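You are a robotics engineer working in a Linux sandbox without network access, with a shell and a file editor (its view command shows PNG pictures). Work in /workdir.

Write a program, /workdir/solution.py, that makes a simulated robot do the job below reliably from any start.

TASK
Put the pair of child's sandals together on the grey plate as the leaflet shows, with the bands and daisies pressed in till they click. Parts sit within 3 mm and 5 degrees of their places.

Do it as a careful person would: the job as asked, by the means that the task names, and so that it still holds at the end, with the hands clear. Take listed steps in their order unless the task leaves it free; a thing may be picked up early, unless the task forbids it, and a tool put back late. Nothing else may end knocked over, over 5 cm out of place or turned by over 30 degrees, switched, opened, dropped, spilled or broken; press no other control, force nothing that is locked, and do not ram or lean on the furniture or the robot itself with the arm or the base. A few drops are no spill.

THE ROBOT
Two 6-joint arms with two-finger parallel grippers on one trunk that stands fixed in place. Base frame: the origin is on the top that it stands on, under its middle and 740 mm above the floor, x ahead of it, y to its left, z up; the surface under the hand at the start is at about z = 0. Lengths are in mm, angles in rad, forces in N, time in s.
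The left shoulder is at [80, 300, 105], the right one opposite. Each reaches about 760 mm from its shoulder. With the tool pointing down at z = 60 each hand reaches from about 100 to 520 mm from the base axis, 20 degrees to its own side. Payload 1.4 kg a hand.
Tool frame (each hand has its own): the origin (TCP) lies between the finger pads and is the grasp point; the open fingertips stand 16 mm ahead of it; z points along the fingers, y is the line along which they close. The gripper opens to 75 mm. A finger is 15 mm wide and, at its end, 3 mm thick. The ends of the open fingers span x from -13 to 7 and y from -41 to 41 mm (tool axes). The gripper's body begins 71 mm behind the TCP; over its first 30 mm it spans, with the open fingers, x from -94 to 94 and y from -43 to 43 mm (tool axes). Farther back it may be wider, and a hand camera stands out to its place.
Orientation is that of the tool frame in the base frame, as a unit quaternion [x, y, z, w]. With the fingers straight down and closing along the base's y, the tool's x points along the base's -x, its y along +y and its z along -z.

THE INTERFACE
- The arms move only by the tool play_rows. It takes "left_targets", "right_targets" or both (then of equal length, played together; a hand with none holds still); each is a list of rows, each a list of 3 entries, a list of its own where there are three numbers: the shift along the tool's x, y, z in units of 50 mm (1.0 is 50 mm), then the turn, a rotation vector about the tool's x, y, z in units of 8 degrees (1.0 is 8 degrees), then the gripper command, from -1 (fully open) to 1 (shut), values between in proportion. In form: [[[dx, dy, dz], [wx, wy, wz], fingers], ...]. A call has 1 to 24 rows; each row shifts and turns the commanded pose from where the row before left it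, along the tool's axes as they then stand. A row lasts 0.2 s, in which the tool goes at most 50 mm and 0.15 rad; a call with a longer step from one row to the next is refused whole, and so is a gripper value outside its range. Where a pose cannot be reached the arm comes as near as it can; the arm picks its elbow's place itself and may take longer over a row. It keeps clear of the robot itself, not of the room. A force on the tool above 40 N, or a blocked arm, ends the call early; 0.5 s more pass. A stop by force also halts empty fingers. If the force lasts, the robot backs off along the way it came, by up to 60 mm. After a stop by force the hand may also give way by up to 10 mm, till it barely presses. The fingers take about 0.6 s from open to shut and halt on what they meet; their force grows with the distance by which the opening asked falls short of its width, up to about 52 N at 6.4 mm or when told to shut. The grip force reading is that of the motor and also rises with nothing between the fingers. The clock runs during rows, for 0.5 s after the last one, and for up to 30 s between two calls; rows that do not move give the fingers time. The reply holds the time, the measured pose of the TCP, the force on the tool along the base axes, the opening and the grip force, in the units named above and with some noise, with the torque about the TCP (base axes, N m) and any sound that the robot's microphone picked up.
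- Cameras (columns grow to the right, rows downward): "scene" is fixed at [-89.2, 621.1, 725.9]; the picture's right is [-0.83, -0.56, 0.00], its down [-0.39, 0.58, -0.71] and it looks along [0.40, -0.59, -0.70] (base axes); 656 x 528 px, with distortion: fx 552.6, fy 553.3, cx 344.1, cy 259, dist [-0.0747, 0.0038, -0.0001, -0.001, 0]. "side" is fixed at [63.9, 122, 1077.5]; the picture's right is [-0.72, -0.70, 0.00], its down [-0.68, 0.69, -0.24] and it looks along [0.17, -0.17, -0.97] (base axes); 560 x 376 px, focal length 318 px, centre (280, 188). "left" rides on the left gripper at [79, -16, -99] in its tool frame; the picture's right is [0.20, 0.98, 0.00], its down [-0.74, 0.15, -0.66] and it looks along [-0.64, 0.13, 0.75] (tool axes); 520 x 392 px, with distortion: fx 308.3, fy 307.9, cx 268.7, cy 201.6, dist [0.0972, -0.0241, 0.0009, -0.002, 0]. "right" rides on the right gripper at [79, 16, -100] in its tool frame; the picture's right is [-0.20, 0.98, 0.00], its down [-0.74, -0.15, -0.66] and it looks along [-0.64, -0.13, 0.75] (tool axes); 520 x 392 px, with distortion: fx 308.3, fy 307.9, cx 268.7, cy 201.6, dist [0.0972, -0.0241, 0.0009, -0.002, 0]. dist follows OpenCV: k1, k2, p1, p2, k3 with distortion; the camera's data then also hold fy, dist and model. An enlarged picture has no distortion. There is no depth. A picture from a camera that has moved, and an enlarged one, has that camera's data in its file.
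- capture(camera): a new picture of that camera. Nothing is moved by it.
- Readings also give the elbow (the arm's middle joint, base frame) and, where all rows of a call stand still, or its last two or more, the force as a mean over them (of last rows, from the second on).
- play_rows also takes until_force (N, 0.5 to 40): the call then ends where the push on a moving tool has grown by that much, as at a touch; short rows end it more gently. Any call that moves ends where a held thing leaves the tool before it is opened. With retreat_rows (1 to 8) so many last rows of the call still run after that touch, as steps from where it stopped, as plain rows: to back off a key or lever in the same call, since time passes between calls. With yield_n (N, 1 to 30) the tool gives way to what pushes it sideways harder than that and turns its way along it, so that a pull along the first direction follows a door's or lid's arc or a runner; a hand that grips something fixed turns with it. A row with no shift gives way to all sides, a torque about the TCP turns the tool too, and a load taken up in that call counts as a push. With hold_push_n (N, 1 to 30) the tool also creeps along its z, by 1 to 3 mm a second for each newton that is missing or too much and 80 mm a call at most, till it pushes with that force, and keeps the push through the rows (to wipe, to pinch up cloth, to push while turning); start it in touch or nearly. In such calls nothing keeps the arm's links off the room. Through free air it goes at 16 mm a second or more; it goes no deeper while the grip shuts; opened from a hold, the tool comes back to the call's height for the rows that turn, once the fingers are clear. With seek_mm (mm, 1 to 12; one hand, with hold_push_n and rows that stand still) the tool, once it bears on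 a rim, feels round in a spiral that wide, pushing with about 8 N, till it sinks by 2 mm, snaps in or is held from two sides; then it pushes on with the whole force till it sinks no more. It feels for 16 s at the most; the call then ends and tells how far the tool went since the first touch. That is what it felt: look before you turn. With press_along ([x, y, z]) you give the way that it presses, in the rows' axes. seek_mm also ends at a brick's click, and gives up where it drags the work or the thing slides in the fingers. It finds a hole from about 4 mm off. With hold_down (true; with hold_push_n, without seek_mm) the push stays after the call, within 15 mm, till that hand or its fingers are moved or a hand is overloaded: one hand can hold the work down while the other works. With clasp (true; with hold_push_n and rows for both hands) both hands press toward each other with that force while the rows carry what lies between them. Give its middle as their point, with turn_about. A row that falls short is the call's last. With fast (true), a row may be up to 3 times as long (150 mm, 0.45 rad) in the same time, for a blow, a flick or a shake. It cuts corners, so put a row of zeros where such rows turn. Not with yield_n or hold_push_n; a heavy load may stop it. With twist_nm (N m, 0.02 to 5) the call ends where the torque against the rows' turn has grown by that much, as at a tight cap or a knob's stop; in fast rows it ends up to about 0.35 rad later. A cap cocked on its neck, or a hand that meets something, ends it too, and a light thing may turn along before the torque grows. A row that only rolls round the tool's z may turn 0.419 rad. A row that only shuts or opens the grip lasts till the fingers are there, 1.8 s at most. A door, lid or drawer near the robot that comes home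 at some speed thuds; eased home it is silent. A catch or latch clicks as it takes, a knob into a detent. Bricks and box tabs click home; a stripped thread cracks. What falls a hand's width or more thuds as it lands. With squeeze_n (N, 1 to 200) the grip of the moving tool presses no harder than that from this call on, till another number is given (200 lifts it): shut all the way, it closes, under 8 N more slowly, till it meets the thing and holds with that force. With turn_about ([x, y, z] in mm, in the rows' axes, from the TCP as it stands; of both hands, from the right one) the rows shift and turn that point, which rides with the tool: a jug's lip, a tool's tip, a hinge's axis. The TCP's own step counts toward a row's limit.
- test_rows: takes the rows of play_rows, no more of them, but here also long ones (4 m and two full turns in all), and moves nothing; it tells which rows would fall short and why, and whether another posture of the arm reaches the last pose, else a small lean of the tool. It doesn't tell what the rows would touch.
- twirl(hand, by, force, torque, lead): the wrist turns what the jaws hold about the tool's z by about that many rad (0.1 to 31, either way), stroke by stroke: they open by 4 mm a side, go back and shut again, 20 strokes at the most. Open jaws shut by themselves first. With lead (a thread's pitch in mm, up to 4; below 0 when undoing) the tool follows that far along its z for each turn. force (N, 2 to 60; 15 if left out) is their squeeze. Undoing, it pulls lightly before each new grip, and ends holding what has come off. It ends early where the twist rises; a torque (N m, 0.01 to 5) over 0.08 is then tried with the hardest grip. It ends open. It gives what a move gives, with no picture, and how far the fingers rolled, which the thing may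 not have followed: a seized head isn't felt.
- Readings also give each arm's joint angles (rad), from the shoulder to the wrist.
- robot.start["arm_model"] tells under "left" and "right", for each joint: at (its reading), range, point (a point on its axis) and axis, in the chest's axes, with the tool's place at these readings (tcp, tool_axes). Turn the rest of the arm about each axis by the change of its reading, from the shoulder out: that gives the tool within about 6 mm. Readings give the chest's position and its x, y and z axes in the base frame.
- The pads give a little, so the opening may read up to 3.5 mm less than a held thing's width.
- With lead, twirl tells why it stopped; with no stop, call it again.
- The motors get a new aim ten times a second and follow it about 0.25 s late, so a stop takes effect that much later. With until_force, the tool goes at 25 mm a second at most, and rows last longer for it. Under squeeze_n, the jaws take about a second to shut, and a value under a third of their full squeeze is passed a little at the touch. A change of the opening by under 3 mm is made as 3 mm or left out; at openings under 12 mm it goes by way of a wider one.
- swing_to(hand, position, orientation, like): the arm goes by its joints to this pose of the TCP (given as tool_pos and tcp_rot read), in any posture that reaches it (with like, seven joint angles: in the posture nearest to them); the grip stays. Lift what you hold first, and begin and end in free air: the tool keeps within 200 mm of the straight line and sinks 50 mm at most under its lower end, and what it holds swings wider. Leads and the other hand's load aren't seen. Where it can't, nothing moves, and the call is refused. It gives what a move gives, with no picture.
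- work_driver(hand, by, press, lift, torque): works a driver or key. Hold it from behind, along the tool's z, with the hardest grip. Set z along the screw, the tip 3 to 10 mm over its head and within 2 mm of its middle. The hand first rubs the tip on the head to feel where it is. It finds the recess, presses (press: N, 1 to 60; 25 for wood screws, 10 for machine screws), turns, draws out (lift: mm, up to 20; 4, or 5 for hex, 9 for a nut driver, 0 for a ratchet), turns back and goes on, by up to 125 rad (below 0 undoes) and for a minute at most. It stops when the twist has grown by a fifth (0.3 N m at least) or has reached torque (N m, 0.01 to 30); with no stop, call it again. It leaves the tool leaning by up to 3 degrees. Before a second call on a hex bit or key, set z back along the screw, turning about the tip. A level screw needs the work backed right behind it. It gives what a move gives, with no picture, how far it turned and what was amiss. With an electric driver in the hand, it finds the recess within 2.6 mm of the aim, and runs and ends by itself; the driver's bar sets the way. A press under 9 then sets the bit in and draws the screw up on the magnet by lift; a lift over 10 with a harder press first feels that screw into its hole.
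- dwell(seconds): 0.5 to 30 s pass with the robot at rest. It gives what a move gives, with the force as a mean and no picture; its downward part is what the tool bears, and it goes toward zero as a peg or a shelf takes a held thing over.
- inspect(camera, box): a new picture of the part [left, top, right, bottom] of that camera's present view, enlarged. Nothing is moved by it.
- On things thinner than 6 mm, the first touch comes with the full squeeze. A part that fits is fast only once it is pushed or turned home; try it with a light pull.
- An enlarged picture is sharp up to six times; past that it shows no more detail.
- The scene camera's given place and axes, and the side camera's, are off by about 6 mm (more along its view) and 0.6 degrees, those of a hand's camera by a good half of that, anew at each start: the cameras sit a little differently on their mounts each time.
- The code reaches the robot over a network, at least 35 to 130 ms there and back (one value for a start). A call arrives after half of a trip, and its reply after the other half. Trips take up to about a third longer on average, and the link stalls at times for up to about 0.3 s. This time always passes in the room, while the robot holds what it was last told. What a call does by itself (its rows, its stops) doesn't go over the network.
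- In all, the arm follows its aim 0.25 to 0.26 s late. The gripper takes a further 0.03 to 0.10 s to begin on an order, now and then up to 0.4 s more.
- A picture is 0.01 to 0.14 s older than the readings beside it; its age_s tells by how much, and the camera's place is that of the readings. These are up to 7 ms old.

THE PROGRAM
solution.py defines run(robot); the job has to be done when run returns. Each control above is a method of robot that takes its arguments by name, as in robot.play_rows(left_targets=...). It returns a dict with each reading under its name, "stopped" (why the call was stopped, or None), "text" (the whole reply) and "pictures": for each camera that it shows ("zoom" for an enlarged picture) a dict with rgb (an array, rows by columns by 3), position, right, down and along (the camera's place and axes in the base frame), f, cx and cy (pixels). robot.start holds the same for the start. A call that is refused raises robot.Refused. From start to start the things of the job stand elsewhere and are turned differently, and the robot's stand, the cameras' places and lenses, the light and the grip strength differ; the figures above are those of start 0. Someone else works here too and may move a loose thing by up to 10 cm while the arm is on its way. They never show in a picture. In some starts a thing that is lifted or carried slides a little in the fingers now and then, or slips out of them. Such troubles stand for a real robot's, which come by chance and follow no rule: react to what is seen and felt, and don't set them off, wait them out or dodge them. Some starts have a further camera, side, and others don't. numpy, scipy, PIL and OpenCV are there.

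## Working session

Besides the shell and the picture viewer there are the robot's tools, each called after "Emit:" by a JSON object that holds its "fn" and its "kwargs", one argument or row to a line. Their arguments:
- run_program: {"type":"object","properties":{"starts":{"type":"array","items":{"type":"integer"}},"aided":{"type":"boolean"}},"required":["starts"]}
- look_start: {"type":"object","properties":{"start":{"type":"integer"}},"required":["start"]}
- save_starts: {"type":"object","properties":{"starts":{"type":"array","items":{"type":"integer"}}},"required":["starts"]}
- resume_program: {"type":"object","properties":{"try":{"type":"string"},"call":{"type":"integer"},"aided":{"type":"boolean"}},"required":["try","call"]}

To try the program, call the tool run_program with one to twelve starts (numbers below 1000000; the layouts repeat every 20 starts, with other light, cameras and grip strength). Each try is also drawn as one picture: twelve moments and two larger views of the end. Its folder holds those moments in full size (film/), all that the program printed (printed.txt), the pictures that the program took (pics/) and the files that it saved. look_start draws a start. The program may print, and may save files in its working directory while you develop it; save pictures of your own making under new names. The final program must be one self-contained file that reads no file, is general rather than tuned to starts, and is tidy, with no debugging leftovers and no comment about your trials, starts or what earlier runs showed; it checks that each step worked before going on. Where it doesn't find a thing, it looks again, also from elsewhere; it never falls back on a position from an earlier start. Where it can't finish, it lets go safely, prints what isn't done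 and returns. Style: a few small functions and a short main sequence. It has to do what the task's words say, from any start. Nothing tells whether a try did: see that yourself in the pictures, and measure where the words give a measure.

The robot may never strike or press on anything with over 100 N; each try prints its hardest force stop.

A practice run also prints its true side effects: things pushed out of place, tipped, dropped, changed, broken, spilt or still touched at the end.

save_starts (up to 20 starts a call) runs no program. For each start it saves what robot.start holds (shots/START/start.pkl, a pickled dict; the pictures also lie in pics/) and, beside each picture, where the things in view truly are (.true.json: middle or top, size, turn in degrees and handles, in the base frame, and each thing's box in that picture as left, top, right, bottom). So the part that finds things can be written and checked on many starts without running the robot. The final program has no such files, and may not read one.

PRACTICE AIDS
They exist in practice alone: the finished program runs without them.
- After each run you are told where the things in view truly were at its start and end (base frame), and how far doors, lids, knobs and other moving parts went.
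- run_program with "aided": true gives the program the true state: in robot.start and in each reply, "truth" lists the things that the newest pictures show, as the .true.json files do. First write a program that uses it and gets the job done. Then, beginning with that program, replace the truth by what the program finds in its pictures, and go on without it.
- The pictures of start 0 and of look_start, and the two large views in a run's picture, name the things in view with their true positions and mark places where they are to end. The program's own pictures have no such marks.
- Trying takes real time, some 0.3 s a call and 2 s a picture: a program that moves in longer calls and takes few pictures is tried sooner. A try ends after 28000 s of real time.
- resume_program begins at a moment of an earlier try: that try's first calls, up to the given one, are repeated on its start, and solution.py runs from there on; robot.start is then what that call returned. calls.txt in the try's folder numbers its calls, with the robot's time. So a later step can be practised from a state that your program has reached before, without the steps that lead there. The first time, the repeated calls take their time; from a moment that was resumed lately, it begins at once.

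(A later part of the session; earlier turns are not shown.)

Emit:
{"fn": "resume_program", "kwargs": {
  "try": "runs/031_start0",
  "call": 351,
  "aided": true
}}

```text
start 0: the program ran to its end; ended at 943 s after 509 calls; force stops 0; side effects: none; picture: runs/032_start0/film.png
truly, at the start (base frame, mm): sandal assembly plate middle [310.0, -40.0, 8.0], turned -90.0 degrees; left sandal tread middle [277.0, 95.0, 25.0], turned 23.0 degrees; left cork platform middle [301.0, 240.0, 23.0], turned 5.0 degrees; left footbed middle [293.0, 340.0, 19.0], turned 5.0 degrees; right sandal tread middle [285.0, -170.0, 29.0], turned 142.0 degrees; right cork platform middle [303.0, -322.0, 23.0], turned 0.0 degrees; right footbed middle [303.0, -422.0, 19.0], turned 0.0 degrees; instep band middle [553.0, 379.0, 8.0], turned -93.0 degrees; middle band middle [487.0, 151.0, 32.0], turned 5.0 degrees; left toe band middle [585.0, 272.0, 8.0], turned 119.0 degrees; daisy stud middle [434.0, 274.0, 15.0], turned -36.0 degrees; instep band middle [485.0, -379.0, 19.0], turned -74.0 degrees; middle band middle [481.0, -218.0, 32.0], turned 0.0 degrees; right toe band middle [563.0, -312.0, 8.0], turned 92.0 degrees; daisy stud middle [439.0, -245.0, 15.0], turned -131.0 degrees; right sandal parts board middle [345.0, -323.0, 11.0], turned -90.0 degrees
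truly, at the end (base frame, mm): sandal assembly plate middle [310.0, -40.0, 8.0], turned -90.0 degrees; left sandal tread middle [310.0, 11.0, 21.0], turned 0.0 degrees; left cork platform middle [310.0, 11.0, 21.0], turned 1.0 degrees; left footbed middle [310.0, 10.0, 31.0], turned 0.0 degrees; right sandal tread middle [309.0, -90.0, 21.0], turned -1.0 degrees; right cork platform middle [309.0, -91.0, 21.0], turned -1.0 degrees; right footbed middle [309.0, -91.0, 31.0], turned -1.0 degrees; instep band middle [304.0, 15.0, 51.0], turned -180.0 degrees; middle band middle [343.0, 11.0, 43.0], turned 1.0 degrees; left toe band middle [382.0, 9.0, 42.0], turned -180.0 degrees; daisy stud middle [382.0, 9.0, 64.0], turned -29.0 degrees; instep band middle [302.0, -94.0, 51.0], turned 179.0 degrees; middle band middle [342.0, -92.0, 43.0], turned 179.0 degrees; right toe band middle [381.0, -90.0, 42.0], turned 179.0 degrees; daisy stud middle [381.0, -90.0, 64.0], turned -151.0 degrees; duster middle [264.0, 505.0, 19.0], its own corners [[333.0, 550.0, 1.0], [312.0, 476.0, 18.0], [174.0, 454.0, 1.0], [177.0, 536.0, 11.0]], 24% lying open
0.89/32  | middle 0.79/126  | toe 0.96/178 
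[797]    miss [-0.8  0.6  6.9 -0.  -0.  -0. ] 1.0
[801] in None None
[801]    miss [ 0.1  0.2 -0.4 -0.1  0.1  0. ] 0.2
[803]  refine 78 daisy 0.84/88 [0.3, 0.0, 0.6, -0.1, 0.1, 0.1] | footbed 0.95/20 [0.2, 0.1, -0.5, -0.0, 0.1, 0.0] | instep 0.87/33  | middle 0.80/131  | toe 0.93/158 
[803]    miss [ 0.1  0.2  0.8 -0.2  0.   0.1] 0.2
[804] HEARD snap
[804] press 20 stopped in row 17 snap
[809]  refine 79 daisy 0.96/206 [-0.2, -0.4, 1.5, 1.3, 0.8, 0.3] | footbed 1.00/31 [0.2, -0.2, 0.6, 0.1, -0.1, -0.2] | instep 0.84/32  | middle 0.79/136  | toe 0.96/174 
[809]    miss [ 0.1 -0.  -0.3  0.4  0.1  0.4] 0.1
== checkpoint 807 (13, 'daisy', 'right') t=883
[809] pick daisy right right [0. 0. 3.] 22.9 tilt 2.0 at [ 437. -240.   14.    2.   -2.  -41.]
[815] way right 2
[816]  refine 80 daisy 0.93/112 [-0.4, -2.9, 1.5, -0.6, 2.1, -0.4]
[819]  refine 81 daisy 0.93/111 [-0.0, -0.6, -0.0, 0.1, 0.2, -0.0]
[821] closed in [ 0.34 -0.17 -0.88  0.04  0.2   0.03] None
[823] grip right width 22.7 for 22.9 force 30.2
[826]  refine 82 daisy 0.72/56 [-0.7, 0.7, 0.3, 0.1, 0.5, 0.0]
[833]  refine 83 daisy 0.77/85 [-0.5, 1.2, -1.2, 0.1, -0.2, -0.1] | footbed 1.00/41 [1.5, -0.6, -0.2, -0.4, 0.2, -0.6] | instep 0.00/0  | middle 0.69/79  | toe 0.98/164 
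[833]    miss [-2.5  2.6 29.3  1.   0.3  0.9] 3.7
[837]  refine 84 daisy 0.85/85 [-0.2, 0.2, -0.4, 0.3, 0.4, 0.0] | footbed 0.95/38 [-0.4, 0.1, -0.1, -0.2, 0.2, 0.1] | instep 0.00/0  | middle 0.71/117  | toe 0.99/154 
[837]    miss [ 0.1  0.2 16.3  0.4  0.8  0.1] 0.3
[841]  refine 85 daisy 0.86/83 [0.3, -0.4, -0.0, 0.2, 0.1, 0.1] | footbed 0.71/27 [-1.1, 0.4, 0.4, -0.3, 0.3, 0.3] | instep 0.00/0  | middle 0.85/150  | toe 0.94/129 
[841]    miss [ 2.1  0.5  8.9  0.2  0.  -0.1] 2.2
[843]    miss [ 0.4 -1.3  8.1 -0.1 -0.1 -0. ] 1.4
[845]    miss [ 0.5 -1.8  8.1 -0.2 -0.1 -0. ] 1.9
[848] in stopped in row 3  None
[848]    miss [ 1.4 -0.8  0.6 -0.1 -0.4  0. ] 1.7
[850]  refine 86 daisy 0.88/87 [-0.3, 0.6, -0.1, -0.2, -0.3, 0.2] | footbed 0.62/25 [-0.2, -0.5, 0.1, -0.1, 0.1, -0.1] | instep 0.50/1  | middle 0.89/163  | toe 0.94/129 
[850]    miss [ 0.4 -0.4  0.4  0.2 -0.7  0.3] 0.6
[851] HEARD snap
[851] press 20 stopped in row 11 snap
[856]  refine 87 daisy 0.93/225 [-1.5, 0.9, 0.9, 0.4, -0.4, -0.2] | footbed 0.72/34 [-0.1, 0.5, 0.5, -0.2, 0.1, -0.1] | instep 1.00/1  | middle 0.91/172  | toe 0.93/154 
[856]    miss [ 0.4 -0.4 -0.6  1.1 -0.5  0.1] 0.5
== checkpoint 854 end t=934
clicks 8 troubles 0
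```

```bash
cd /workdir; ls; wc -l src/*.py dev/*.py; cat build.sh; cat src/l_main.py; cat dev/devrun.py
```

```text
build.sh
dev
mo.py
mont.py
pics
runs
shots
show_starts.py
solution.py
src
start0
sub.py
   126 src/a_kin.py
   219 src/b_shapes.py
   379 src/c_vision.py
   189 src/d_find.py
   121 src/e_robot.py
    74 src/f_scene.py
    80 src/g_survey.py
   142 src/h_room.py
   167 src/i_plan.py
   143 src/j_hands.py
   202 src/k_job.py
     7 src/l_main.py
     6 dev/cal6.py
    55 dev/devrun.py
    10 dev/e1.py
     5 dev/e2.py
    19 dev/e3.py
    14 dev/e4.py
    11 dev/e5.py
    16 dev/e6.py
    15 dev/e7.py
    22 dev/e8.py
    57 dev/expbase.py
    62 dev/fake.py
    83 dev/kin.py
    19 dev/kin0.py
    26 dev/lib.py
    21 dev/off.py
    38 dev/sfit.py
    11 dev/t1.py
     7 dev/t2.py
    56 dev/t3.py
    36 dev/t4.py
    11 dev/t5.py
    15 dev/t6.py
    25 dev/t7.py
     9 dev/t8.py
    21 dev/t9.py
    49 dev/tail.py
    14 dev/u1.py
    25 dev/u10.py
    46 dev/u11.py
    13 dev/u12.py
    36 dev/u2.py
    10 dev/u3.py
    43 dev/u4.py
    47 dev/u5.py
    37 dev/u6.py
    21 dev/u7.py
    25 dev/u8.py
    36 dev/u9.py
     4 dev/v1.py
    12 dev/v10.py
    10 dev/v11.py
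    41 dev/v2.py
    21 dev/v3.py
    25 dev/v4.py
    11 dev/v5.py
    13 dev/v6.py
    32 dev/v7.py
    24 dev/v8.py
    22 dev/v9.py
    13 dev/w1.py
    20 dev/w2.py
    19 dev/w3.py
     9 dev/w4.py
     9 dev/w5.py
    21 dev/w6.py
     5 dev/x1.py
  3232 total
#!/bin/bash
# usage: build.sh [dev files...]
cd /workdir; cat src/[a-z]_*.py "$@" > solution.py; python -m pyflakes solution.py 2>/dev/null | head; python -c "import ast;ast.parse(open('solution.py').read())"


def in_order(hands):
    """The parts in the leaflet's order; of a pair, first the one that lies in the other's way."""
    for kind in ORDER:
        first, second = [Part(hands, kind, side) for side in SIDE]
        yield from (first, second) if first.hinders(second) >= second.hinders(first) else (second, first)


import json,traceback
LOG=dict(n=0,pic=0,last=0,verbose=1)
def dbg(*a):
    print(f"[{LOG['n']}]",*a)
    if a[0]=='TROUBLE': LOG['troubles']=LOG.get('troubles',0)+1
def dbg_miss(p): dbg('   miss',mmdeg(inv(p.goal()@p.turned)@p.hands.pose_of(p.body)).round(1),round(p.miss()[0],1))
def dbg_way(side,way):
    if not way or len(way)>1: dbg('way',side,way and len(way))
def dbg_text(r):
    t=[l for l in r['text'].split('\n') if not any(l.startswith(k) for k in ('left','right','chest','clock'))]
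    dbg('TEXT',t,{k:v for k,v in r.items() if not k.startswith(('left','right','chest','clock','text','pictures','truth','stopped'))})
def dbg_refine(views,bodies,before,S):
    LOG['pic']+=1
    dbg(' refine',LOG['pic'],' | '.join('%s %.2f/%d %s'%(b.kind,*support(S,b),np.round(werr(b.origin(views[0].postures),T),1).tolist() if i<2 else '') for i,(b,T) in enumerate(zip(bodies,before))))
    dump('r%03d'%LOG['pic'],tile([cv2.resize(overlay(v,bodies,S,grip=True),(520,392),interpolation=cv2.INTER_AREA) for v in views],len(views)))
TRUTH={}
def dbg_record(hands,views,body,beneath,sure):
    store('s%03d.pkl'%(LOG['pic']+1),(hands.scene,views,body,list(beneath),sure,list(TRUTH.values())),None,hands.scene.shapes)
class Counted:
    def __init__(s,r): s.r=r;s.start=r.start;s.Refused=r.Refused
    def __getattr__(s,k):
        def f(**kw):
            LOG['n']+=1
            if k not in('capture','inspect'): LOG['last']=LOG['n']
            r=getattr(s.r,k)(**kw)
            if r.get('pictures'): TRUTH.update({t['name']+str(np.sign(t['centre'][1]) if 0 else i if ('band' in t['name'] or 'daisy' in t['name']) else ''):t for i,t in enumerate(r.get('truth') or [])})
            else: TRUTH.clear()
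            if r.get('heard') or r.get('stopped'): LOG.setdefault('events',[]).append((LOG['n'],r.get('heard'),r.get('stopped')))
            if r.get('heard'): dbg('HEARD',r['heard'])
            return r
        return f
def checkpoint(hands,tag):
    store(f"cp{LOG['last']}.pkl",hands,hands.rig.robot,hands.scene.shapes);print('== checkpoint',LOG['last'],tag,'t=%.0f'%hands.rig.reply['clock'])
def begin(robot):
    robot=Counted(robot);cfg=json.load(open('/workdir/dev/cfg.json'))
    if cfg.get('cp') and robot.start['clock']>1:
        hands=fetch('/workdir/runs/%s/cp%d.pkl'%tuple(cfg['cp']),robot);LOG['n']=LOG['last']=cfg['cp'][1];hands.rig.__dict__.setdefault('lag',dict.fromkeys(SIDE,np.zeros(6)));hands.rig.__dict__.setdefault('clicks',0);hands.rig.read(robot.start)
        shapes=hands.scene.shapes=make_shapes()
        for k,b in hands.scene.bodies.items(): b.shape=shapes[k if k[1] else k[0]];b.local=getattr(b,'local',np.eye(4))
    else:
        rig=Rig(robot);hands=Hands(rig,survey(rig))
    return hands,cfg
def run(robot):
    hands,cfg=begin(robot)
    for n,p in enumerate(in_order(hands)):
        if p.body.pose is p.plate.pose: continue
        if n>=cfg.get('last',14): break
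        checkpoint(hands,(n,p.body.kind,p.body.side))
        try: r=p.assemble()
        except Exception: traceback.print_exc(file=sys.stdout,limit=-3);dbg_text(hands.rig.reply);return
        if r: print('GAVE UP',r);return
    checkpoint(hands,'end');hands.park(*SIDE)
    print('clicks',hands.rig.clicks,'troubles',LOG.get('troubles',0))
```

```bash
cd /workdir; cat src/k_job.py
```

```text
# ---------------------------------------------------------------- the steps of the job

BASES = {'tread': 'plate', 'cork': 'tread', 'footbed': 'cork', 'daisy': 'toe', **dict.fromkeys(BANDS, 'footbed')}


class Part:
    """One part on its way into its place."""

    def __init__(self, hands, kind, side):
        self.hands, self.rig, self.scene = hands, hands.rig, hands.scene
        self.body, self.plate = self.scene.bodies[kind, side], self.scene.bodies['plate', None]
        self.base = self.scene.bodies.get((BASES[kind], side), self.plate)
        self.clicked, self.shunned, self.plan, self.turned = False, [], None, np.eye(4)

    def goal(self):
        kind, side = self.body.kind, self.body.side
        across = peg_places(kind, side).mean(0) if kind in BANDS else (0, SIDE[side] * SOLE_OFFSET * (kind == 'tread'))
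        return self.base.where() @ shift(*across, {**THICKNESS, 'toe': SOCKET_TOP, 'plate': 0}[self.base.kind])

    def beneath(self):
        """The bodies of the work by which the part's place is seen."""
        work = [one for one in self.scene.others(self.body) if one.pose is self.plate.pose]
        covered = [(BASES[one.kind], one.side) for one in work if one.kind in SOLES]
        return [one for one in work if (one.kind, one.side) not in covered and (self.body.kind in SOLES or one.side == self.body.side)]

    def miss(self):
        """How far the part's holes or pegs are at the most beside their places, and how far above them."""
        marks = self.body.shape.marks
        off = apply(inv(self.goal() @ self.turned) @ self.hands.pose_of(self.body), marks) - marks
        return length(off[:, :2]).max(), off[:, 2].max()

    def is_home(self):
        beside, above = self.miss()
        return self.clicked or (self.body.kind in SOLES and beside < 2.8 and abs(above) < 2.2)

    def hinders(self, part):
        """How much of another part, or of its place, lies under this one."""
        points = apply(np.array([part.body.pose.T, part.goal()]), part.body.shape.cloud)
        return Relief([self.body]).hits(points, FINE).mean()

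    def pick(self):
        hands, body, grasps = self.hands, self.body, self.plan.grasps
        side, i = self.plan.pick(self.shunned)
        dbg('pick', body.kind, body.side, side, grasps.places[i], grasps.widths[i], 'tilt', np.degrees(np.arccos(-(body.pose.T @ grasps.poses[i])[2, 2])).round(), 'at', mmdeg(body.pose.T).round())  #D
        self.shunned.append((side, i))
        hands.park(other(side))
        self.rig.set_fingers(side, grasps.openings[i])
        hands.bring(side, body.pose.T @ grasps.before[i])
        hands.take(side, body, grasps, i, [side])
        hands.go(side, shift(z=30) @ self.rig.tool(side), 8)
        hands.look_at(body, [side], sure=spread(4, 8))

    def hand_over(self, j, meeting):
        hands, body, grasps = self.hands, self.body, self.plan.grasps
        giver, taker, opening = body.holder, other(body.holder), grasps.openings[body.grasp]
        dbg('hand over', grasps.places[j], grasps.widths[j], mmdeg(meeting).round())  #D
        hands.park(taker)
        hands.bring(giver, meeting @ inv(body.pose.T))
        self.rig.set_fingers(taker, grasps.openings[j])
        hands.bring(taker, hands.pose_of(body) @ grasps.before[j])
        hands.take(taker, body, grasps, j, [giver, taker])
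        hands.let_go(giver, opening)
        hands.look_at(body, [giver, taker], sure=spread(4, 8))

    def put_down(self):
        hands, body, side = self.hands, self.body, self.body.holder
        lying = np.eye(4) if body.kind in SOLES else frame(hands.pose_of(body)[:3, :3])
        tool = self.plan.resting_place(side, inv(body.pose.T), body.grasp, lying) @ inv(body.pose.T)
        dbg('put down', mmdeg(tool @ body.pose.T).round())  #D
        hands.park(other(side))
        hands.bring(side, shift(z=35) @ tool)
        self.rig.go(side, shift(z=-5) @ tool, 3, until_force=8)
        hands.let_go(side, self.plan.grasps.openings[body.grasp])

    def tool_at(self, height):
        return self.goal() @ self.turned @ shift(z=height) @ inv(self.body.pose.T)

    def hover(self):
        """Brings the part over its place and the other hand's camera beside it; returns the cameras that see it."""
        hands, body, side, entry = self.hands, self.body, self.body.holder, ENTRY[self.body.kind]
        hands.park(other(side))
        hands.bring(side, self.tool_at(entry + 24))
        points = apply(self.goal() @ self.turned @ shift(z=entry), some(body.shape.cloud, 60))
        low, *later = [hands.arm_at(side, T) for T in (self.tool_at(entry), self.tool_at(0), self.tool_at(0) @ shift(z=-STAND_OFF))]
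        distances = 165 + .6 * body.shape.radius, 320
        return [side] + [other(side)] * hands.observe(other(side), points, distances, [hands.eye(side)], [low], later)

    def line_up(self, cameras, heights):
        """Brings the part just over its place in stages, with a look before each."""
        hands, body, entry = self.hands, self.body, ENTRY[self.body.kind]
        for height in heights:
            hands.look_at(body, cameras, self.beneath())
            dbg_miss(self)  #D
            hands.go(body.holder, self.tool_at(entry + height))
        for _ in range(3):
            if self.miss()[0] > 1:
                dbg_miss(self)  #D
                hands.go(body.holder, self.tool_at(entry + heights[-1]))

    def lower(self, cameras, aside):
        """Lowers the part, at first only so far that it cannot jam; tells whether it went in."""
        body, entry, clicks = self.body, ENTRY[self.body.kind], self.rig.clicks
        for height, step in [(entry - 6.5, 10)] * (entry > 8) + [(-4, 6)]:
            self.rig.go(body.holder, shift(*aside) @ self.tool_at(height), step, until_force=11)
            dbg('in', self.rig.reply['stopped'] and self.rig.reply['stopped'][:17], self.rig.reply.get('heard'))  #D
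            dbg_miss(self)  #D
            self.clicked = body.kind not in SOLES and self.rig.clicks > clicks
            if not self.clicked:
                self.hands.look_at(body, cameras, self.beneath())
                dbg_miss(self)  #D
                if self.miss()[1] > max(height, 0) + 3:
                    return False
        return True

    def press(self):
        """Pushes the part down, each time harder, till it clicks."""
        for force in (20, 27, 32):
            clicks = self.rig.clicks
            if not self.clicked:
                self.rig.go(self.body.holder, self.tool_at(-26), 1.5, until_force=force)
                self.clicked = self.rig.clicks > clicks
                dbg('press', force, self.rig.reply['stopped'] and self.rig.reply['stopped'][:17], self.rig.reply.get('heard'))  #D
        return self.clicked

    def set_in(self):
        hands, body, side = self.hands, self.body, self.body.holder
        cameras = self.hover()
        for attempt, aside in enumerate([(0, 0), (0, 0), *circle(1.3, 4)]):
            self.line_up(cameras, (9, 3, 3)[attempt > 0:])
            if self.lower(cameras, aside) and (self.press() if body.kind not in SOLES else self.miss()[0] < 2.5):
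                hands.let_go(side, self.plan.grasps.openings[body.grasp] - 5)
                hands.look_at(body, cameras, self.beneath())
                dbg_miss(self)  #D
                return
            hands.go(side, shift(z=ENTRY[body.kind] + 12 - self.miss()[1]) @ self.rig.tool(side), 8)
        self.put_down()

    def advance(self):
        """Takes the next step that the part's state calls for."""
        body = self.body
        self.plan = Planner(self.rig, body, self.goal(), Relief(self.scene.others(body)))
        if not body.holder:
            return self.pick()
        hold = body.holder, inv(body.pose.T), body.grasp
        k = self.plan.nearest_goal(*hold)
        if k is not None:
            self.turned = inv(self.plan.goals[0]) @ self.plan.goals[k]
            return self.set_in()
        step = body.kind not in SOLES and self.plan.handover(*hold)
        return self.hand_over(*step) if step else self.put_down()

    def regain(self):
        """Finds out where the part is after a step has failed."""
        hands, body, side = self.hands, self.body, self.body.holder
        if side and hands.feels(side, self.plan.grasps.widths[body.grasp]):
            return self.find_in_hand()
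        if side:
            hands.let_go(side, 40)
            body.pose.T[2, 3] = UNSEEN
        hands.search(body)

    def find_in_hand(self):
        hands, body, side = self.hands, self.body, self.body.holder
        hands.park(other(side))
        hands.go(side, shift(z=np.clip(140 - self.rig.tool(side)[2, 3], 0, 40)) @ self.rig.tool(side))
        place = apply(self.rig.tool(side), (0, 0, 15))
        seen = hands.observe(other(side), place + 25 * AROUND, (150, 250), [hands.eye(side)], [hands.arm_at(side, self.rig.tool(side))])
        cameras = [side] + [other(side)] * seen
        try:
            hands.look_at(body, cameras, sure=spread(6, 12))
        except Trouble:
            self.put_down()
            hands.search(body)

    def assemble(self):
        """Works on the part till it is home; returns the last trouble if that is not reached."""
        trouble = None
        for _ in range(24):
            try:
                if trouble:
                    self.regain()
                    trouble = None
                elif self.body.holder or not self.is_home():
                    self.advance()
                if self.clicked or not (self.body.holder or trouble) and self.is_home():
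                    return self.join()
            except (Trouble, self.rig.robot.Refused) as error:
                trouble = error
                dbg('TROUBLE', error, self.rig.reply.get('heard'))  #D
                if self.clicked:
                    return self.join()
        return trouble or 'it would not go in'

    def join(self):
        """From now on the part moves with the plate."""
        goal = self.goal() @ self.turned
        off = six(inv(goal) @ self.hands.pose_of(self.body))
        off *= (1, 1, 0, 0, 0, 1) if self.body.kind in SOLES else 1
        self.body.local = inv(self.plate.pose.T) @ goal @ nudge(np.clip(off, -spread(2.5, 3), spread(2.5, 3))) @ inv(self.turned)
        self.body.pose, self.body.holder = self.plate.pose, None
```

```bash
cd /workdir; cat src/j_hands.py
```

```text
# ---------------------------------------------------------------- moves and looks that mind the whole table

PARKED = np.array([-.5, -.3, 1.9, 1.4, 1.57, 0])
STEADY, LYING, HELD = spread((3, 3, .8), (.3, .3, 1.5)), spread(4, 4), spread(2.5, 3)
AROUND = np.vstack([np.eye(3), -np.eye(3)])
SLIPS = [nudge(slip) for slip in np.vstack([np.eye(6), -np.eye(6), 2 * np.eye(6)[4], -2 * np.eye(6)[4]]) * spread(7, 14)]


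class Hands:
    """The two hands, with what they hold and what they have to keep clear of."""

    def __init__(self, rig, scene):
        self.rig, self.scene = rig, scene

    def load(self, side):
        return next((body for body in self.scene.others() if body.holder == side), None)

    def pose_of(self, body):
        return body.origin(self.rig.postures)

    def eye(self, side):
        return (self.rig.tool(side) @ self.rig.arms[side].mount.T)[:3, 3]

    def arm_at(self, side, T, load=None):
        return Balls(arm_balls(self.rig.arms[side], self.rig.arms[side].angles(T), self.rig.opening(side), load))

    def obstacles(self, side):
        away = other(side)
        return [Relief(self.scene.others()), self.arm_at(away, self.rig.tool(away), self.load(away))]

    def go(self, side, T, step=15):
        stopped = self.rig.go(side, T, step)
        if stopped:
            raise Trouble(stopped)

    def try_travel(self, side, angles, obstacles):
        """Moves an arm to joint angles if there is a free way; tells whether there was one."""
        posture = self.rig.postures[side]
        way = free_way(posture.arm, posture.angles(), angles, obstacles, posture.opening, self.load(side))
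        stopped = way and self.rig.swing(side, way)
        dbg_way(side, way)  #D
        if stopped:
            raise Trouble(stopped)
        return bool(way)

    def travel(self, side, angles):
        if length(angles - self.rig.postures[side].angles()) > .06 and not self.try_travel(side, angles, self.obstacles(side)):
            self.go(side, shift(z=25) @ self.rig.tool(side))
            if not self.try_travel(side, angles, self.obstacles(side)):
                raise Trouble('there is no free way')

    def bring(self, side, T):
        self.travel(side, self.rig.arms[side].angles(T))

    def observe(self, side, points, distances, other_eyes, screens=(), avoided=()):
        """Brings a hand's camera to where it sees the points; tells whether there is such a place."""
        posture, obstacles = self.rig.postures[side], self.obstacles(side)
        if posture.opening < 70:
            self.rig.set_fingers(side, 75)
        places = vantage(posture.arm, posture.angles(), points, [*obstacles, *screens, *avoided],
                         [obstacles[0], *screens], distances, other_eyes)
        return any(self.try_travel(side, angles, obstacles) for angles in itertools.islice(places, 4))

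    def pictures(self, sides, body, margin):
        points = apply(self.pose_of(body), some(body.shape.cloud, 100))
        return [self.rig.look(side, (points[:, None] + margin * AROUND).reshape(-1, 3)) for side in sides]

    def refine(self, views, body, beneath, sure):
        """Fits a body and the work beneath it to pictures; returns the share and the number of its edges that agree."""
        unknowns = [one.pose for one in [body, *beneath[:1]]]
        for pose, certainty in zip(unknowns, (sure, STEADY)):
            pose.set(pose.T, certainty)
        dbg_record(self, views, body, beneath, sure)  #D
        before = [one.origin(views[0].postures) for one in [body, *beneath]]  #D
        sightings = track(self.scene.watch(views, [body, *beneath]), unknowns + plays(views), (6, 4, 2.5, 1.5, 1))
        dbg_refine(views, [body, *beneath], before, sightings)  #D
        return support(sightings, body)

    def look_at(self, body, sides, beneath=(), sure=HELD):
        """Corrects a body's pose from new pictures, also where it has slid a little."""
        views, expected = self.pictures(sides, body, 25 if beneath else 12), body.pose.T
        share, count = self.refine(views, body, beneath, sure)
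        if share < .7:
            pivot = inv(expected) @ shift(z=10) if body.holder else shift(*body.shape.centre)
            *agreement, T = self.scene.best_fit(body, views, expected @ pivot @ SLIPS @ inv(pivot))
            if np.prod(agreement) > 1.25 * share * count:
                body.pose.T = T
                share, count = self.refine(views, body, beneath, sure)
        if share < .45 or count < 20:
            body.pose.T = expected
            raise Trouble('it is not where it should be')

    def let_go(self, side, opening):
        """Opens the fingers and draws them back."""
        body = self.load(side)
        if body:
            body.pose, body.holder, body.local = Pose(self.pose_of(body), HELD), None, np.eye(4)
        self.rig.set_fingers(side, opening)
        self.rig.go(side, self.rig.tool(side) @ shift(z=-STAND_OFF))

    def take(self, side, body, grasps, i, cameras):
        """Comes to a grasp in stages, with a look before each, and shuts the fingers."""
        rig, width = self.rig, grasps.widths[i]
        self.look_at(body, cameras, sure=LYING)
        rig.go(side, self.pose_of(body) @ grasps.poses[i] @ shift(z=-16), 12, until_force=12)
        self.look_at(body, cameras)
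        rig.go(side, self.pose_of(body) @ grasps.poses[i], 9, until_force=12)
        dbg('closed in', werr(rig.tool(side), self.pose_of(body) @ grasps.poses[i]), rig.reply['stopped'])  #D
        rig.set_fingers(side, 0, squeeze_n=12 if body.kind in SOLES else 30)
        rig.stay(side)
        dbg('grip', side, 'width', rig.opening(side), 'for', width, 'force', rig.reply[side + '_grip_force'])  #D
        if not self.feels(side, width):
            self.let_go(side, grasps.openings[i])
            raise Trouble('the fingers missed it')
        body.holder, body.grasp, body.pose = side, i, Pose(inv(grasps.poses[i]), HELD)
        if body.kind == 'tread':
            squash = np.clip(rig.opening(side) / (width + 1), .85, 1)
            body.local = grasps.poses[i] @ np.diag([1, squash, 1, 1]) @ body.pose.T

    def feels(self, side, width):
        return max(width - 12, .4 * width) < self.rig.opening(side) < width + 8

    def park(self, *sides):
        for side in sides:
            self.travel(side, PARKED)

    def search(self, body):
        """Looks for a body around where it was, and then all over the table."""
        place, views, eyes = np.r_[body.pose.T[:2, 3], 20], [], []
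        unknown = Balls([(place + at_height(circle(60, 8), 0), 60)])
        for side in sorted(SIDE, key=lambda side: -SIDE[side] * place[1]):
            self.park(other(side))
            for _ in range(3):
                if self.observe(side, place + at_height(circle(100), 20), (250, 350), eyes, avoided=[unknown]):
                    views.append(self.rig.look(side))
                    eyes.append(self.eye(side))
            if views and self.scene.find(body, views):
                return
        self.park(*SIDE)
        if not self.scene.find(body, look_round(self.rig)):
            raise Trouble('it is nowhere to be seen')
```

```bash
cd /workdir; cat src/e_robot.py src/f_scene.py src/g_survey.py
```

```text
# ---------------------------------------------------------------- moving and looking

DEAD_BAND = np.array([.5, 3, 1.2, 6.2, 7, 7]) / 1000


class Trouble(Exception):
    """A step that did not work."""


def other(side):
    return 'left' if side == 'right' else 'right'


def angles_read(reply, side):
    return np.array(reply[side + '_joint angles'])[[0, 1, 3, 4, 5, 6]]


def between(A, B, n):
    """Poses on the straight way from A to B, without A."""
    way, shares = six(inv(A) @ B), np.arange(1, n + 1) / n
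    return np.array([A @ nudge(way * share) for share in shares])


def rows_needed(poses, step):
    moves = np.array([six(T) for T in inv(poses[:-1]) @ poses[1:]])
    return int(len(moves) * max(length(moves[:, :3]).max() / step, length(moves[:, 3:]).max() / .14)) + 1


def lag_after(lag, commands):
    """How far each joint's command lies ahead of its reading, held back by friction, after it followed these commands."""
    commands = np.nan_to_num(commands)
    for step in np.diff(commands, axis=0):
        lag = np.clip(lag + step, -DEAD_BAND, DEAD_BAND)
    return lag + .33 * np.clip(commands[-1] - lag, -.015, .015)


class Rig:
    """The robot and its latest readings. It is given true poses and joint angles, not those that its motors read."""

    def __init__(self, robot):
        self.robot, self.postures = robot, {}
        self.lenses = {side: robot.start['pictures'][side] for side in SIDE}
        self.arms = {side: Arm(side, inv(links(side, angles_read(robot.start, side))[-1]) @ camera_pose(lens))
                     for side, lens in self.lenses.items()}
        self.fingers, self.balance = dict.fromkeys(SIDE, -1.), dict.fromkeys(SIDE, 1.)
        self.lag, self.clicks = dict.fromkeys(SIDE, np.zeros(6)), 0
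        self.read(robot.start)

    def read(self, reply):
        self.reply, self.postures = reply, dict(self.postures)
        self.clicks += any(sound in str(reply.get('heard')) for sound in ('snap', 'click'))
        for side, arm in self.arms.items():
            q, opening, before = angles_read(reply, side), reply[side + '_grip_width'], self.postures.get(side)
            if not before or abs(q - before.q).max() > .0015 or abs(opening - before.opening) > .5:
                self.postures[side] = Posture(arm, q, opening, before)

    def tool(self, side):
        return self.postures[side].tool()

    def opening(self, side):
        return self.reply[side + '_grip_width']

    def reading_for(self, side, angles):
        return angles - self.arms[side].bend(angles) - self.postures[side].play.value

    def commanded(self, side):
        return angles_read(self.reply, side) + self.lag[side]

    def play(self, side, poses, **options):
        """Plays rows from the commanded pose through the poses, and tells why the robot stopped, if it did."""
        poses = np.array([links(side, self.commanded(side))[-1], *poses])
        moves = [six(T) for T in inv(poses[:-1]) @ poses[1:]]
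        rows = [[list(move[:3] / 50), list(move[3:] / DEGREE / 8), self.fingers[side]] for move in moves]
        for first in range(0, len(rows), 24):
            self.read(self.robot.play_rows(**{side + '_targets': rows[first:first + 24]}, **options))
            if self.reply['stopped']:
                self.lag[side] = np.zeros(6)
                return self.reply['stopped']
        self.stay(side)
        self.lag[side] = lag_after(self.lag[side], inverse(side, poses) - angles_read(self.reply, side))
        return None

    def swing(self, side, path):
        """Moves by the joints through a list of joint angles."""
        corners, way = [self.commanded(side)] + [self.reading_for(side, angles) for angles in path], []
        for a, b in zip(corners, corners[1:]):
            way += list(np.linspace(a, b, rows_needed(links(side, np.linspace(a, b, 9))[-1], 45) + 1)[1:])
        return self.play(side, links(side, np.array(way))[-1])

    def go(self, side, T, step=15, **options):
        """Moves a tool straight to a pose, by so many mm a row at most; each joint is led by its friction's dead band."""
        angles = self.arms[side].angles(T)
        if self.arms[side].slack(angles) < 0:
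            raise Trouble('a place is out of reach')
        now, aim = angles_read(self.reply, side), self.reading_for(side, angles)
        lead = np.where(abs(aim - now) > .0015, DEAD_BAND * np.sign(aim - now), self.lag[side])
        ends = links(side, np.array([self.commanded(side), aim + lead]))[-1]
        return self.play(side, between(*ends, rows_needed(ends, step)), **options)

    def stay(self, side, **options):
        self.read(self.robot.play_rows(**{side + '_targets': [[[0, 0, 0], [0, 0, 0], self.fingers[side]]]}, **options))

    def set_fingers(self, side, opening, **options):
        self.fingers[side] = float(np.clip(1 - opening / 37.5, -1, 1))
        self.stay(side, **options)

    def look(self, side, points=None):
        """A picture of a hand's camera, enlarged around the points if some are given."""
        if points is None:
            reply = self.robot.capture(camera=side)
        else:
            lens = self.lenses[side]
            size = np.array(lens['rgb'].shape[1::-1])
            local = apply(inv(self.tool(side) @ self.arms[side].mount.T), points)
            uv = np.clip(local[:, :2] / local[:, 2:].clip(10) * lens['f'] + (lens['cx'], lens['cy']), 0, size)
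            half = size / 2 * np.clip(((np.ptp(uv, axis=0) + 24) / size).max(), .25, 1)
            middle = np.clip((uv.min(0) + uv.max(0)) / 2, half, size - half)
            reply = self.robot.inspect(camera=side, box=[int(round(v)) for v in (*(middle - half), *(middle + half))])
        return View(next(iter(reply['pictures'].values())), side, self.postures, self.balance[side])


# ---------------------------------------------------------------- what is where

SOLES, BANDS = tuple(THICKNESS), tuple(ARCHES)
ORDER = (*SOLES, *BANDS, 'daisy')
UNSEEN = -1000


class Scene:
    """The bodies whose poses are known."""

    def __init__(self, shapes, bodies):
        self.shapes, self.bodies = shapes, {(body.kind, body.side): body for body in bodies}

    def add(self, kind, side, T):
        self.bodies[kind, side] = Body(kind, side, self.shapes[(kind, side) if side else kind], T)
        return self.bodies[kind, side]

    def others(self, *bodies):
        return [body for body in self.bodies.values() if body not in bodies]

    def covers(self, view, body):
        """The bodies that may hide this one: flat ones that lie higher, and small ones that are nearer."""
        def rank(one):
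            centre = apply(one.where(view.postures), one.shape.centre)
            return 2000 - length(centre - view.camera()[:3, 3]) if one.kind in COLOURS else centre[2]

        return [one for one in self.others(body) if one.kind not in ('board', 'leaflet') and rank(one) > rank(body) + 1]

    def watch(self, views, bodies):
        return [(view, body, view.clear(self.covers(view, body))) for view in views for body in bodies if view.sees(body)]

    def guesses(self, body, views, near):
        """Poses in which the pictures may show a body, in groups from the nearest place to the farthest."""
        def by_distance(places):
            return sorted(places, key=lambda place: length((place[:2, 3] if place.ndim > 1 else place[:2]) - near[:2]))

        solid = [one for one in self.others(body) if one.kind in SOLES + ('leaflet',)]
        if body.kind in COLOURS:
            alike = [one for one in self.others(body) if one.kind == body.kind]
            colour, areas = COLOURS[body.kind], (100, 800 if body.kind == 'daisy' else 3000)
            for place in by_distance(list(colour_places(views, colour, areas, alike + [self.bodies['leaflet', None]]))[:8]):
                patches = patches_around(views, body, place, alike)
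                yield likely_poses(patches, body.shape.coloured.cloud, place) if patches else []
        elif body.kind == 'tread':
            matches = match_outline(views, 'white', body.shape.rims[0][1], 18, np.arange(0, 360, 4), solid, 4.)
            yield [T @ shift(z=-THICKNESS['tread']) for _, T in matches[:4]]
        elif body.kind == 'plate':
            yield [T for colour, rim in body.shape.rims
                   for _, T in match_outline(views, colour, rim, PLATE_TOP, np.arange(-40, 41, 2), solid)[:2]]
        else:
            found = [sighting.body for view in views for sighting in holed_soles(view, self.shapes)]
            yield [one.pose.T for one in found if (one.kind, one.side) == (body.kind, body.side)][:3]

    def best_fit(self, body, views, guesses):
        """Fits a body from each guess in turn; returns the best fit's share and number of agreeing edges, and its pose."""
        known, fits = body.pose, []
        for T in guesses:
            body.pose = Pose(T, LEVEL if body.kind == 'plate' else spread(10, 15))
            reaches = (5, 3, 2, 1.2) if body.kind in COLOURS else (12, 9, 6, 4, 2.5, 1.5)
            fits.append((*support(track(self.watch(views, [body]), [body.pose], reaches), body), body.pose.T))
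        body.pose = known
        if DEBUG: print('      ', body.kind, body.side, [(np.round(f[:2], 2).tolist(), f[2][:3,3].round().tolist()) for f in fits])  #D
        return max(fits, key=lambda fit: fit[0] * fit[1], default=(0, 0, known.T))

    def find(self, body, views):
        """Searches the pictures for a body, first near where it was, and sets its pose; tells whether it was found."""
        for guesses in self.guesses(body, views, body.pose.T[:3, 3]):
            share, count, T = self.best_fit(body, views, guesses)
            if share > .5 and count > 40:
                body.pose.set(T, FREE)
                return True
        return False


# ---------------------------------------------------------------- the first look round

REST = np.array([0, -.2, 1.9, 1.3, 1.57, 0])
ROUND = np.array([(-.8, -.42, 2.04, 1.34, 1.01, 1.71), (-.63, .34, 1.2, 1.4, 1.02, 1.88), (-.14, -.57, 2.05, 1.37, .88, 1.8),
                  (.27, -.14, 1.67, 1.24, .94, 1.86), (.11, .1, 1.19, 1.41, 1.03, .69), (.6, .6, .95, 1.45, 1.5, 1.8),
                  (.75, .1, 1.6, 1.4, 1.57, .4), (1.25, .1, 1.48, 1.38, 2.27, -1.63), (.97, -.18, 1.85, 1.37, 2.47, -1.76),
                  (-.07, .15, 1.29, 1.16, 2.19, -1.44), (.2, -.26, 1.98, 1.37, 2.25, -1.65), REST])


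def look_round(rig):
    """Pictures from high over the work, with colours balanced on the grey fingers."""
    views = []
    for side in SIDE:
        rig.fingers[side] = 1.
        rig.swing(side, [REST])
    for side in SIDE:
        own = []
        for q in ROUND:
            rig.swing(side, [q])
            own.append(rig.look(side))
        grey = np.array([np.median(view.rgb[250:330, 240:300], (0, 1)) for view in own])
        rig.balance[side] = np.median(grey[:, 1:2] / grey, 0).astype(np.float32)
        for view in own:
            view.rgb *= rig.balance[side]
        views += own
    return views


def look_at_fingers(rig, shapes):
    """Enlarged pictures of each hand's fingertips at several openings."""
    watched = []
    for side, opening in itertools.product(SIDE, (15, 45, 75)):
        rig.set_fingers(side, opening)
        tips = [Body('finger', side, shapes[sign], shift(y=sign * .507 * rig.opening(side))) for sign in (1, -1)]
        view = rig.look(side, np.vstack([apply(rig.tool(side) @ tip.pose.T, tip.shape.rims[0][1][:, 0]) for tip in tips]))
        for tip in tips:
            tip.holder = side
            watched.append((view, tip, 1 - grow(view.blind, 3)))
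    return watched


def calibrate(rig, shapes, views, fingers):
    """Fits the arms, the cork platforms, the footbeds and the plate to the pictures, and returns these bodies."""
    sightings, soles = [sighting for view in views for sighting in holed_soles(view, shapes)], {}
    for sighting in sightings:
        T, key = sighting.body.pose.T, (sighting.body.kind, sighting.body.side)
        level = shift(*T[:2, 3], RAIL_TOP) @ turn('z', np.arctan2(T[1, 0], T[0, 0]))
        sighting.body = soles.setdefault(key, Body(*key, shapes[key], level, LEVEL))
    unknowns = [unknown for arm in rig.arms.values() for unknown in arm.unknowns()] + plays(views)
    for lenience in (70, 24, 7, 2.5):
        solve(sightings, unknowns + [body.pose for body in soles.values()], lenience)
    matches = [match_outline([view for view in views if view.side == side], 'dark', shapes['plate'].rims[0][1],
                             PLATE_TOP, np.arange(-16, 17, 2))[0] for side in SIDE]
    bodies = [*soles.values(), Body('plate', None, shapes['plate'], max(matches, key=lambda match: match[0])[1], LEVEL)]
    watched = [(view, body, clear) for view in views for clear in [view.clear()] for body in bodies if view.sees(body)]
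    track(watched + fingers, unknowns + [body.pose for body in bodies], (16, 11, 8, 5, 3, 2, 1.2, .8))
    return bodies


def find_leaflet(views):
    """The pose of the leaflet, from its lower edge."""
    edge = painted_rim(rectangle(0, 1, -210, 210), 0, 5)
    matches = match_outline(views, 'pale', edge[edge[:, 2, 0] < -.5], 0, np.arange(-9, 10, 1.5))
    return next(T for _, T in matches if T[0, 3] > 430) @ shift(z=4.5)


def survey(rig):
    """Looks over the table and finds what lies on it."""
    shapes, views = make_shapes(), look_round(rig)
    scene = Scene(shapes, calibrate(rig, shapes, views, look_at_fingers(rig, shapes)))
    scene.add('leaflet', None, find_leaflet(views))
    for (kind, across), side in itertools.product((('footbed', -100), ('cork', 0)), SIDE):
        if (kind, side) in scene.bodies:
            scene.add('board', side, scene.bodies[kind, side].pose.T @ shift(y=SIDE[side] * across))
    for kind, side in itertools.product(ORDER, SIDE):
        if (kind, side) not in scene.bodies:
            scene.find(scene.add(kind, side, scene.bodies['board', side].pose.T @ shift(170, 0, UNSEEN)), views)
    return scene
```

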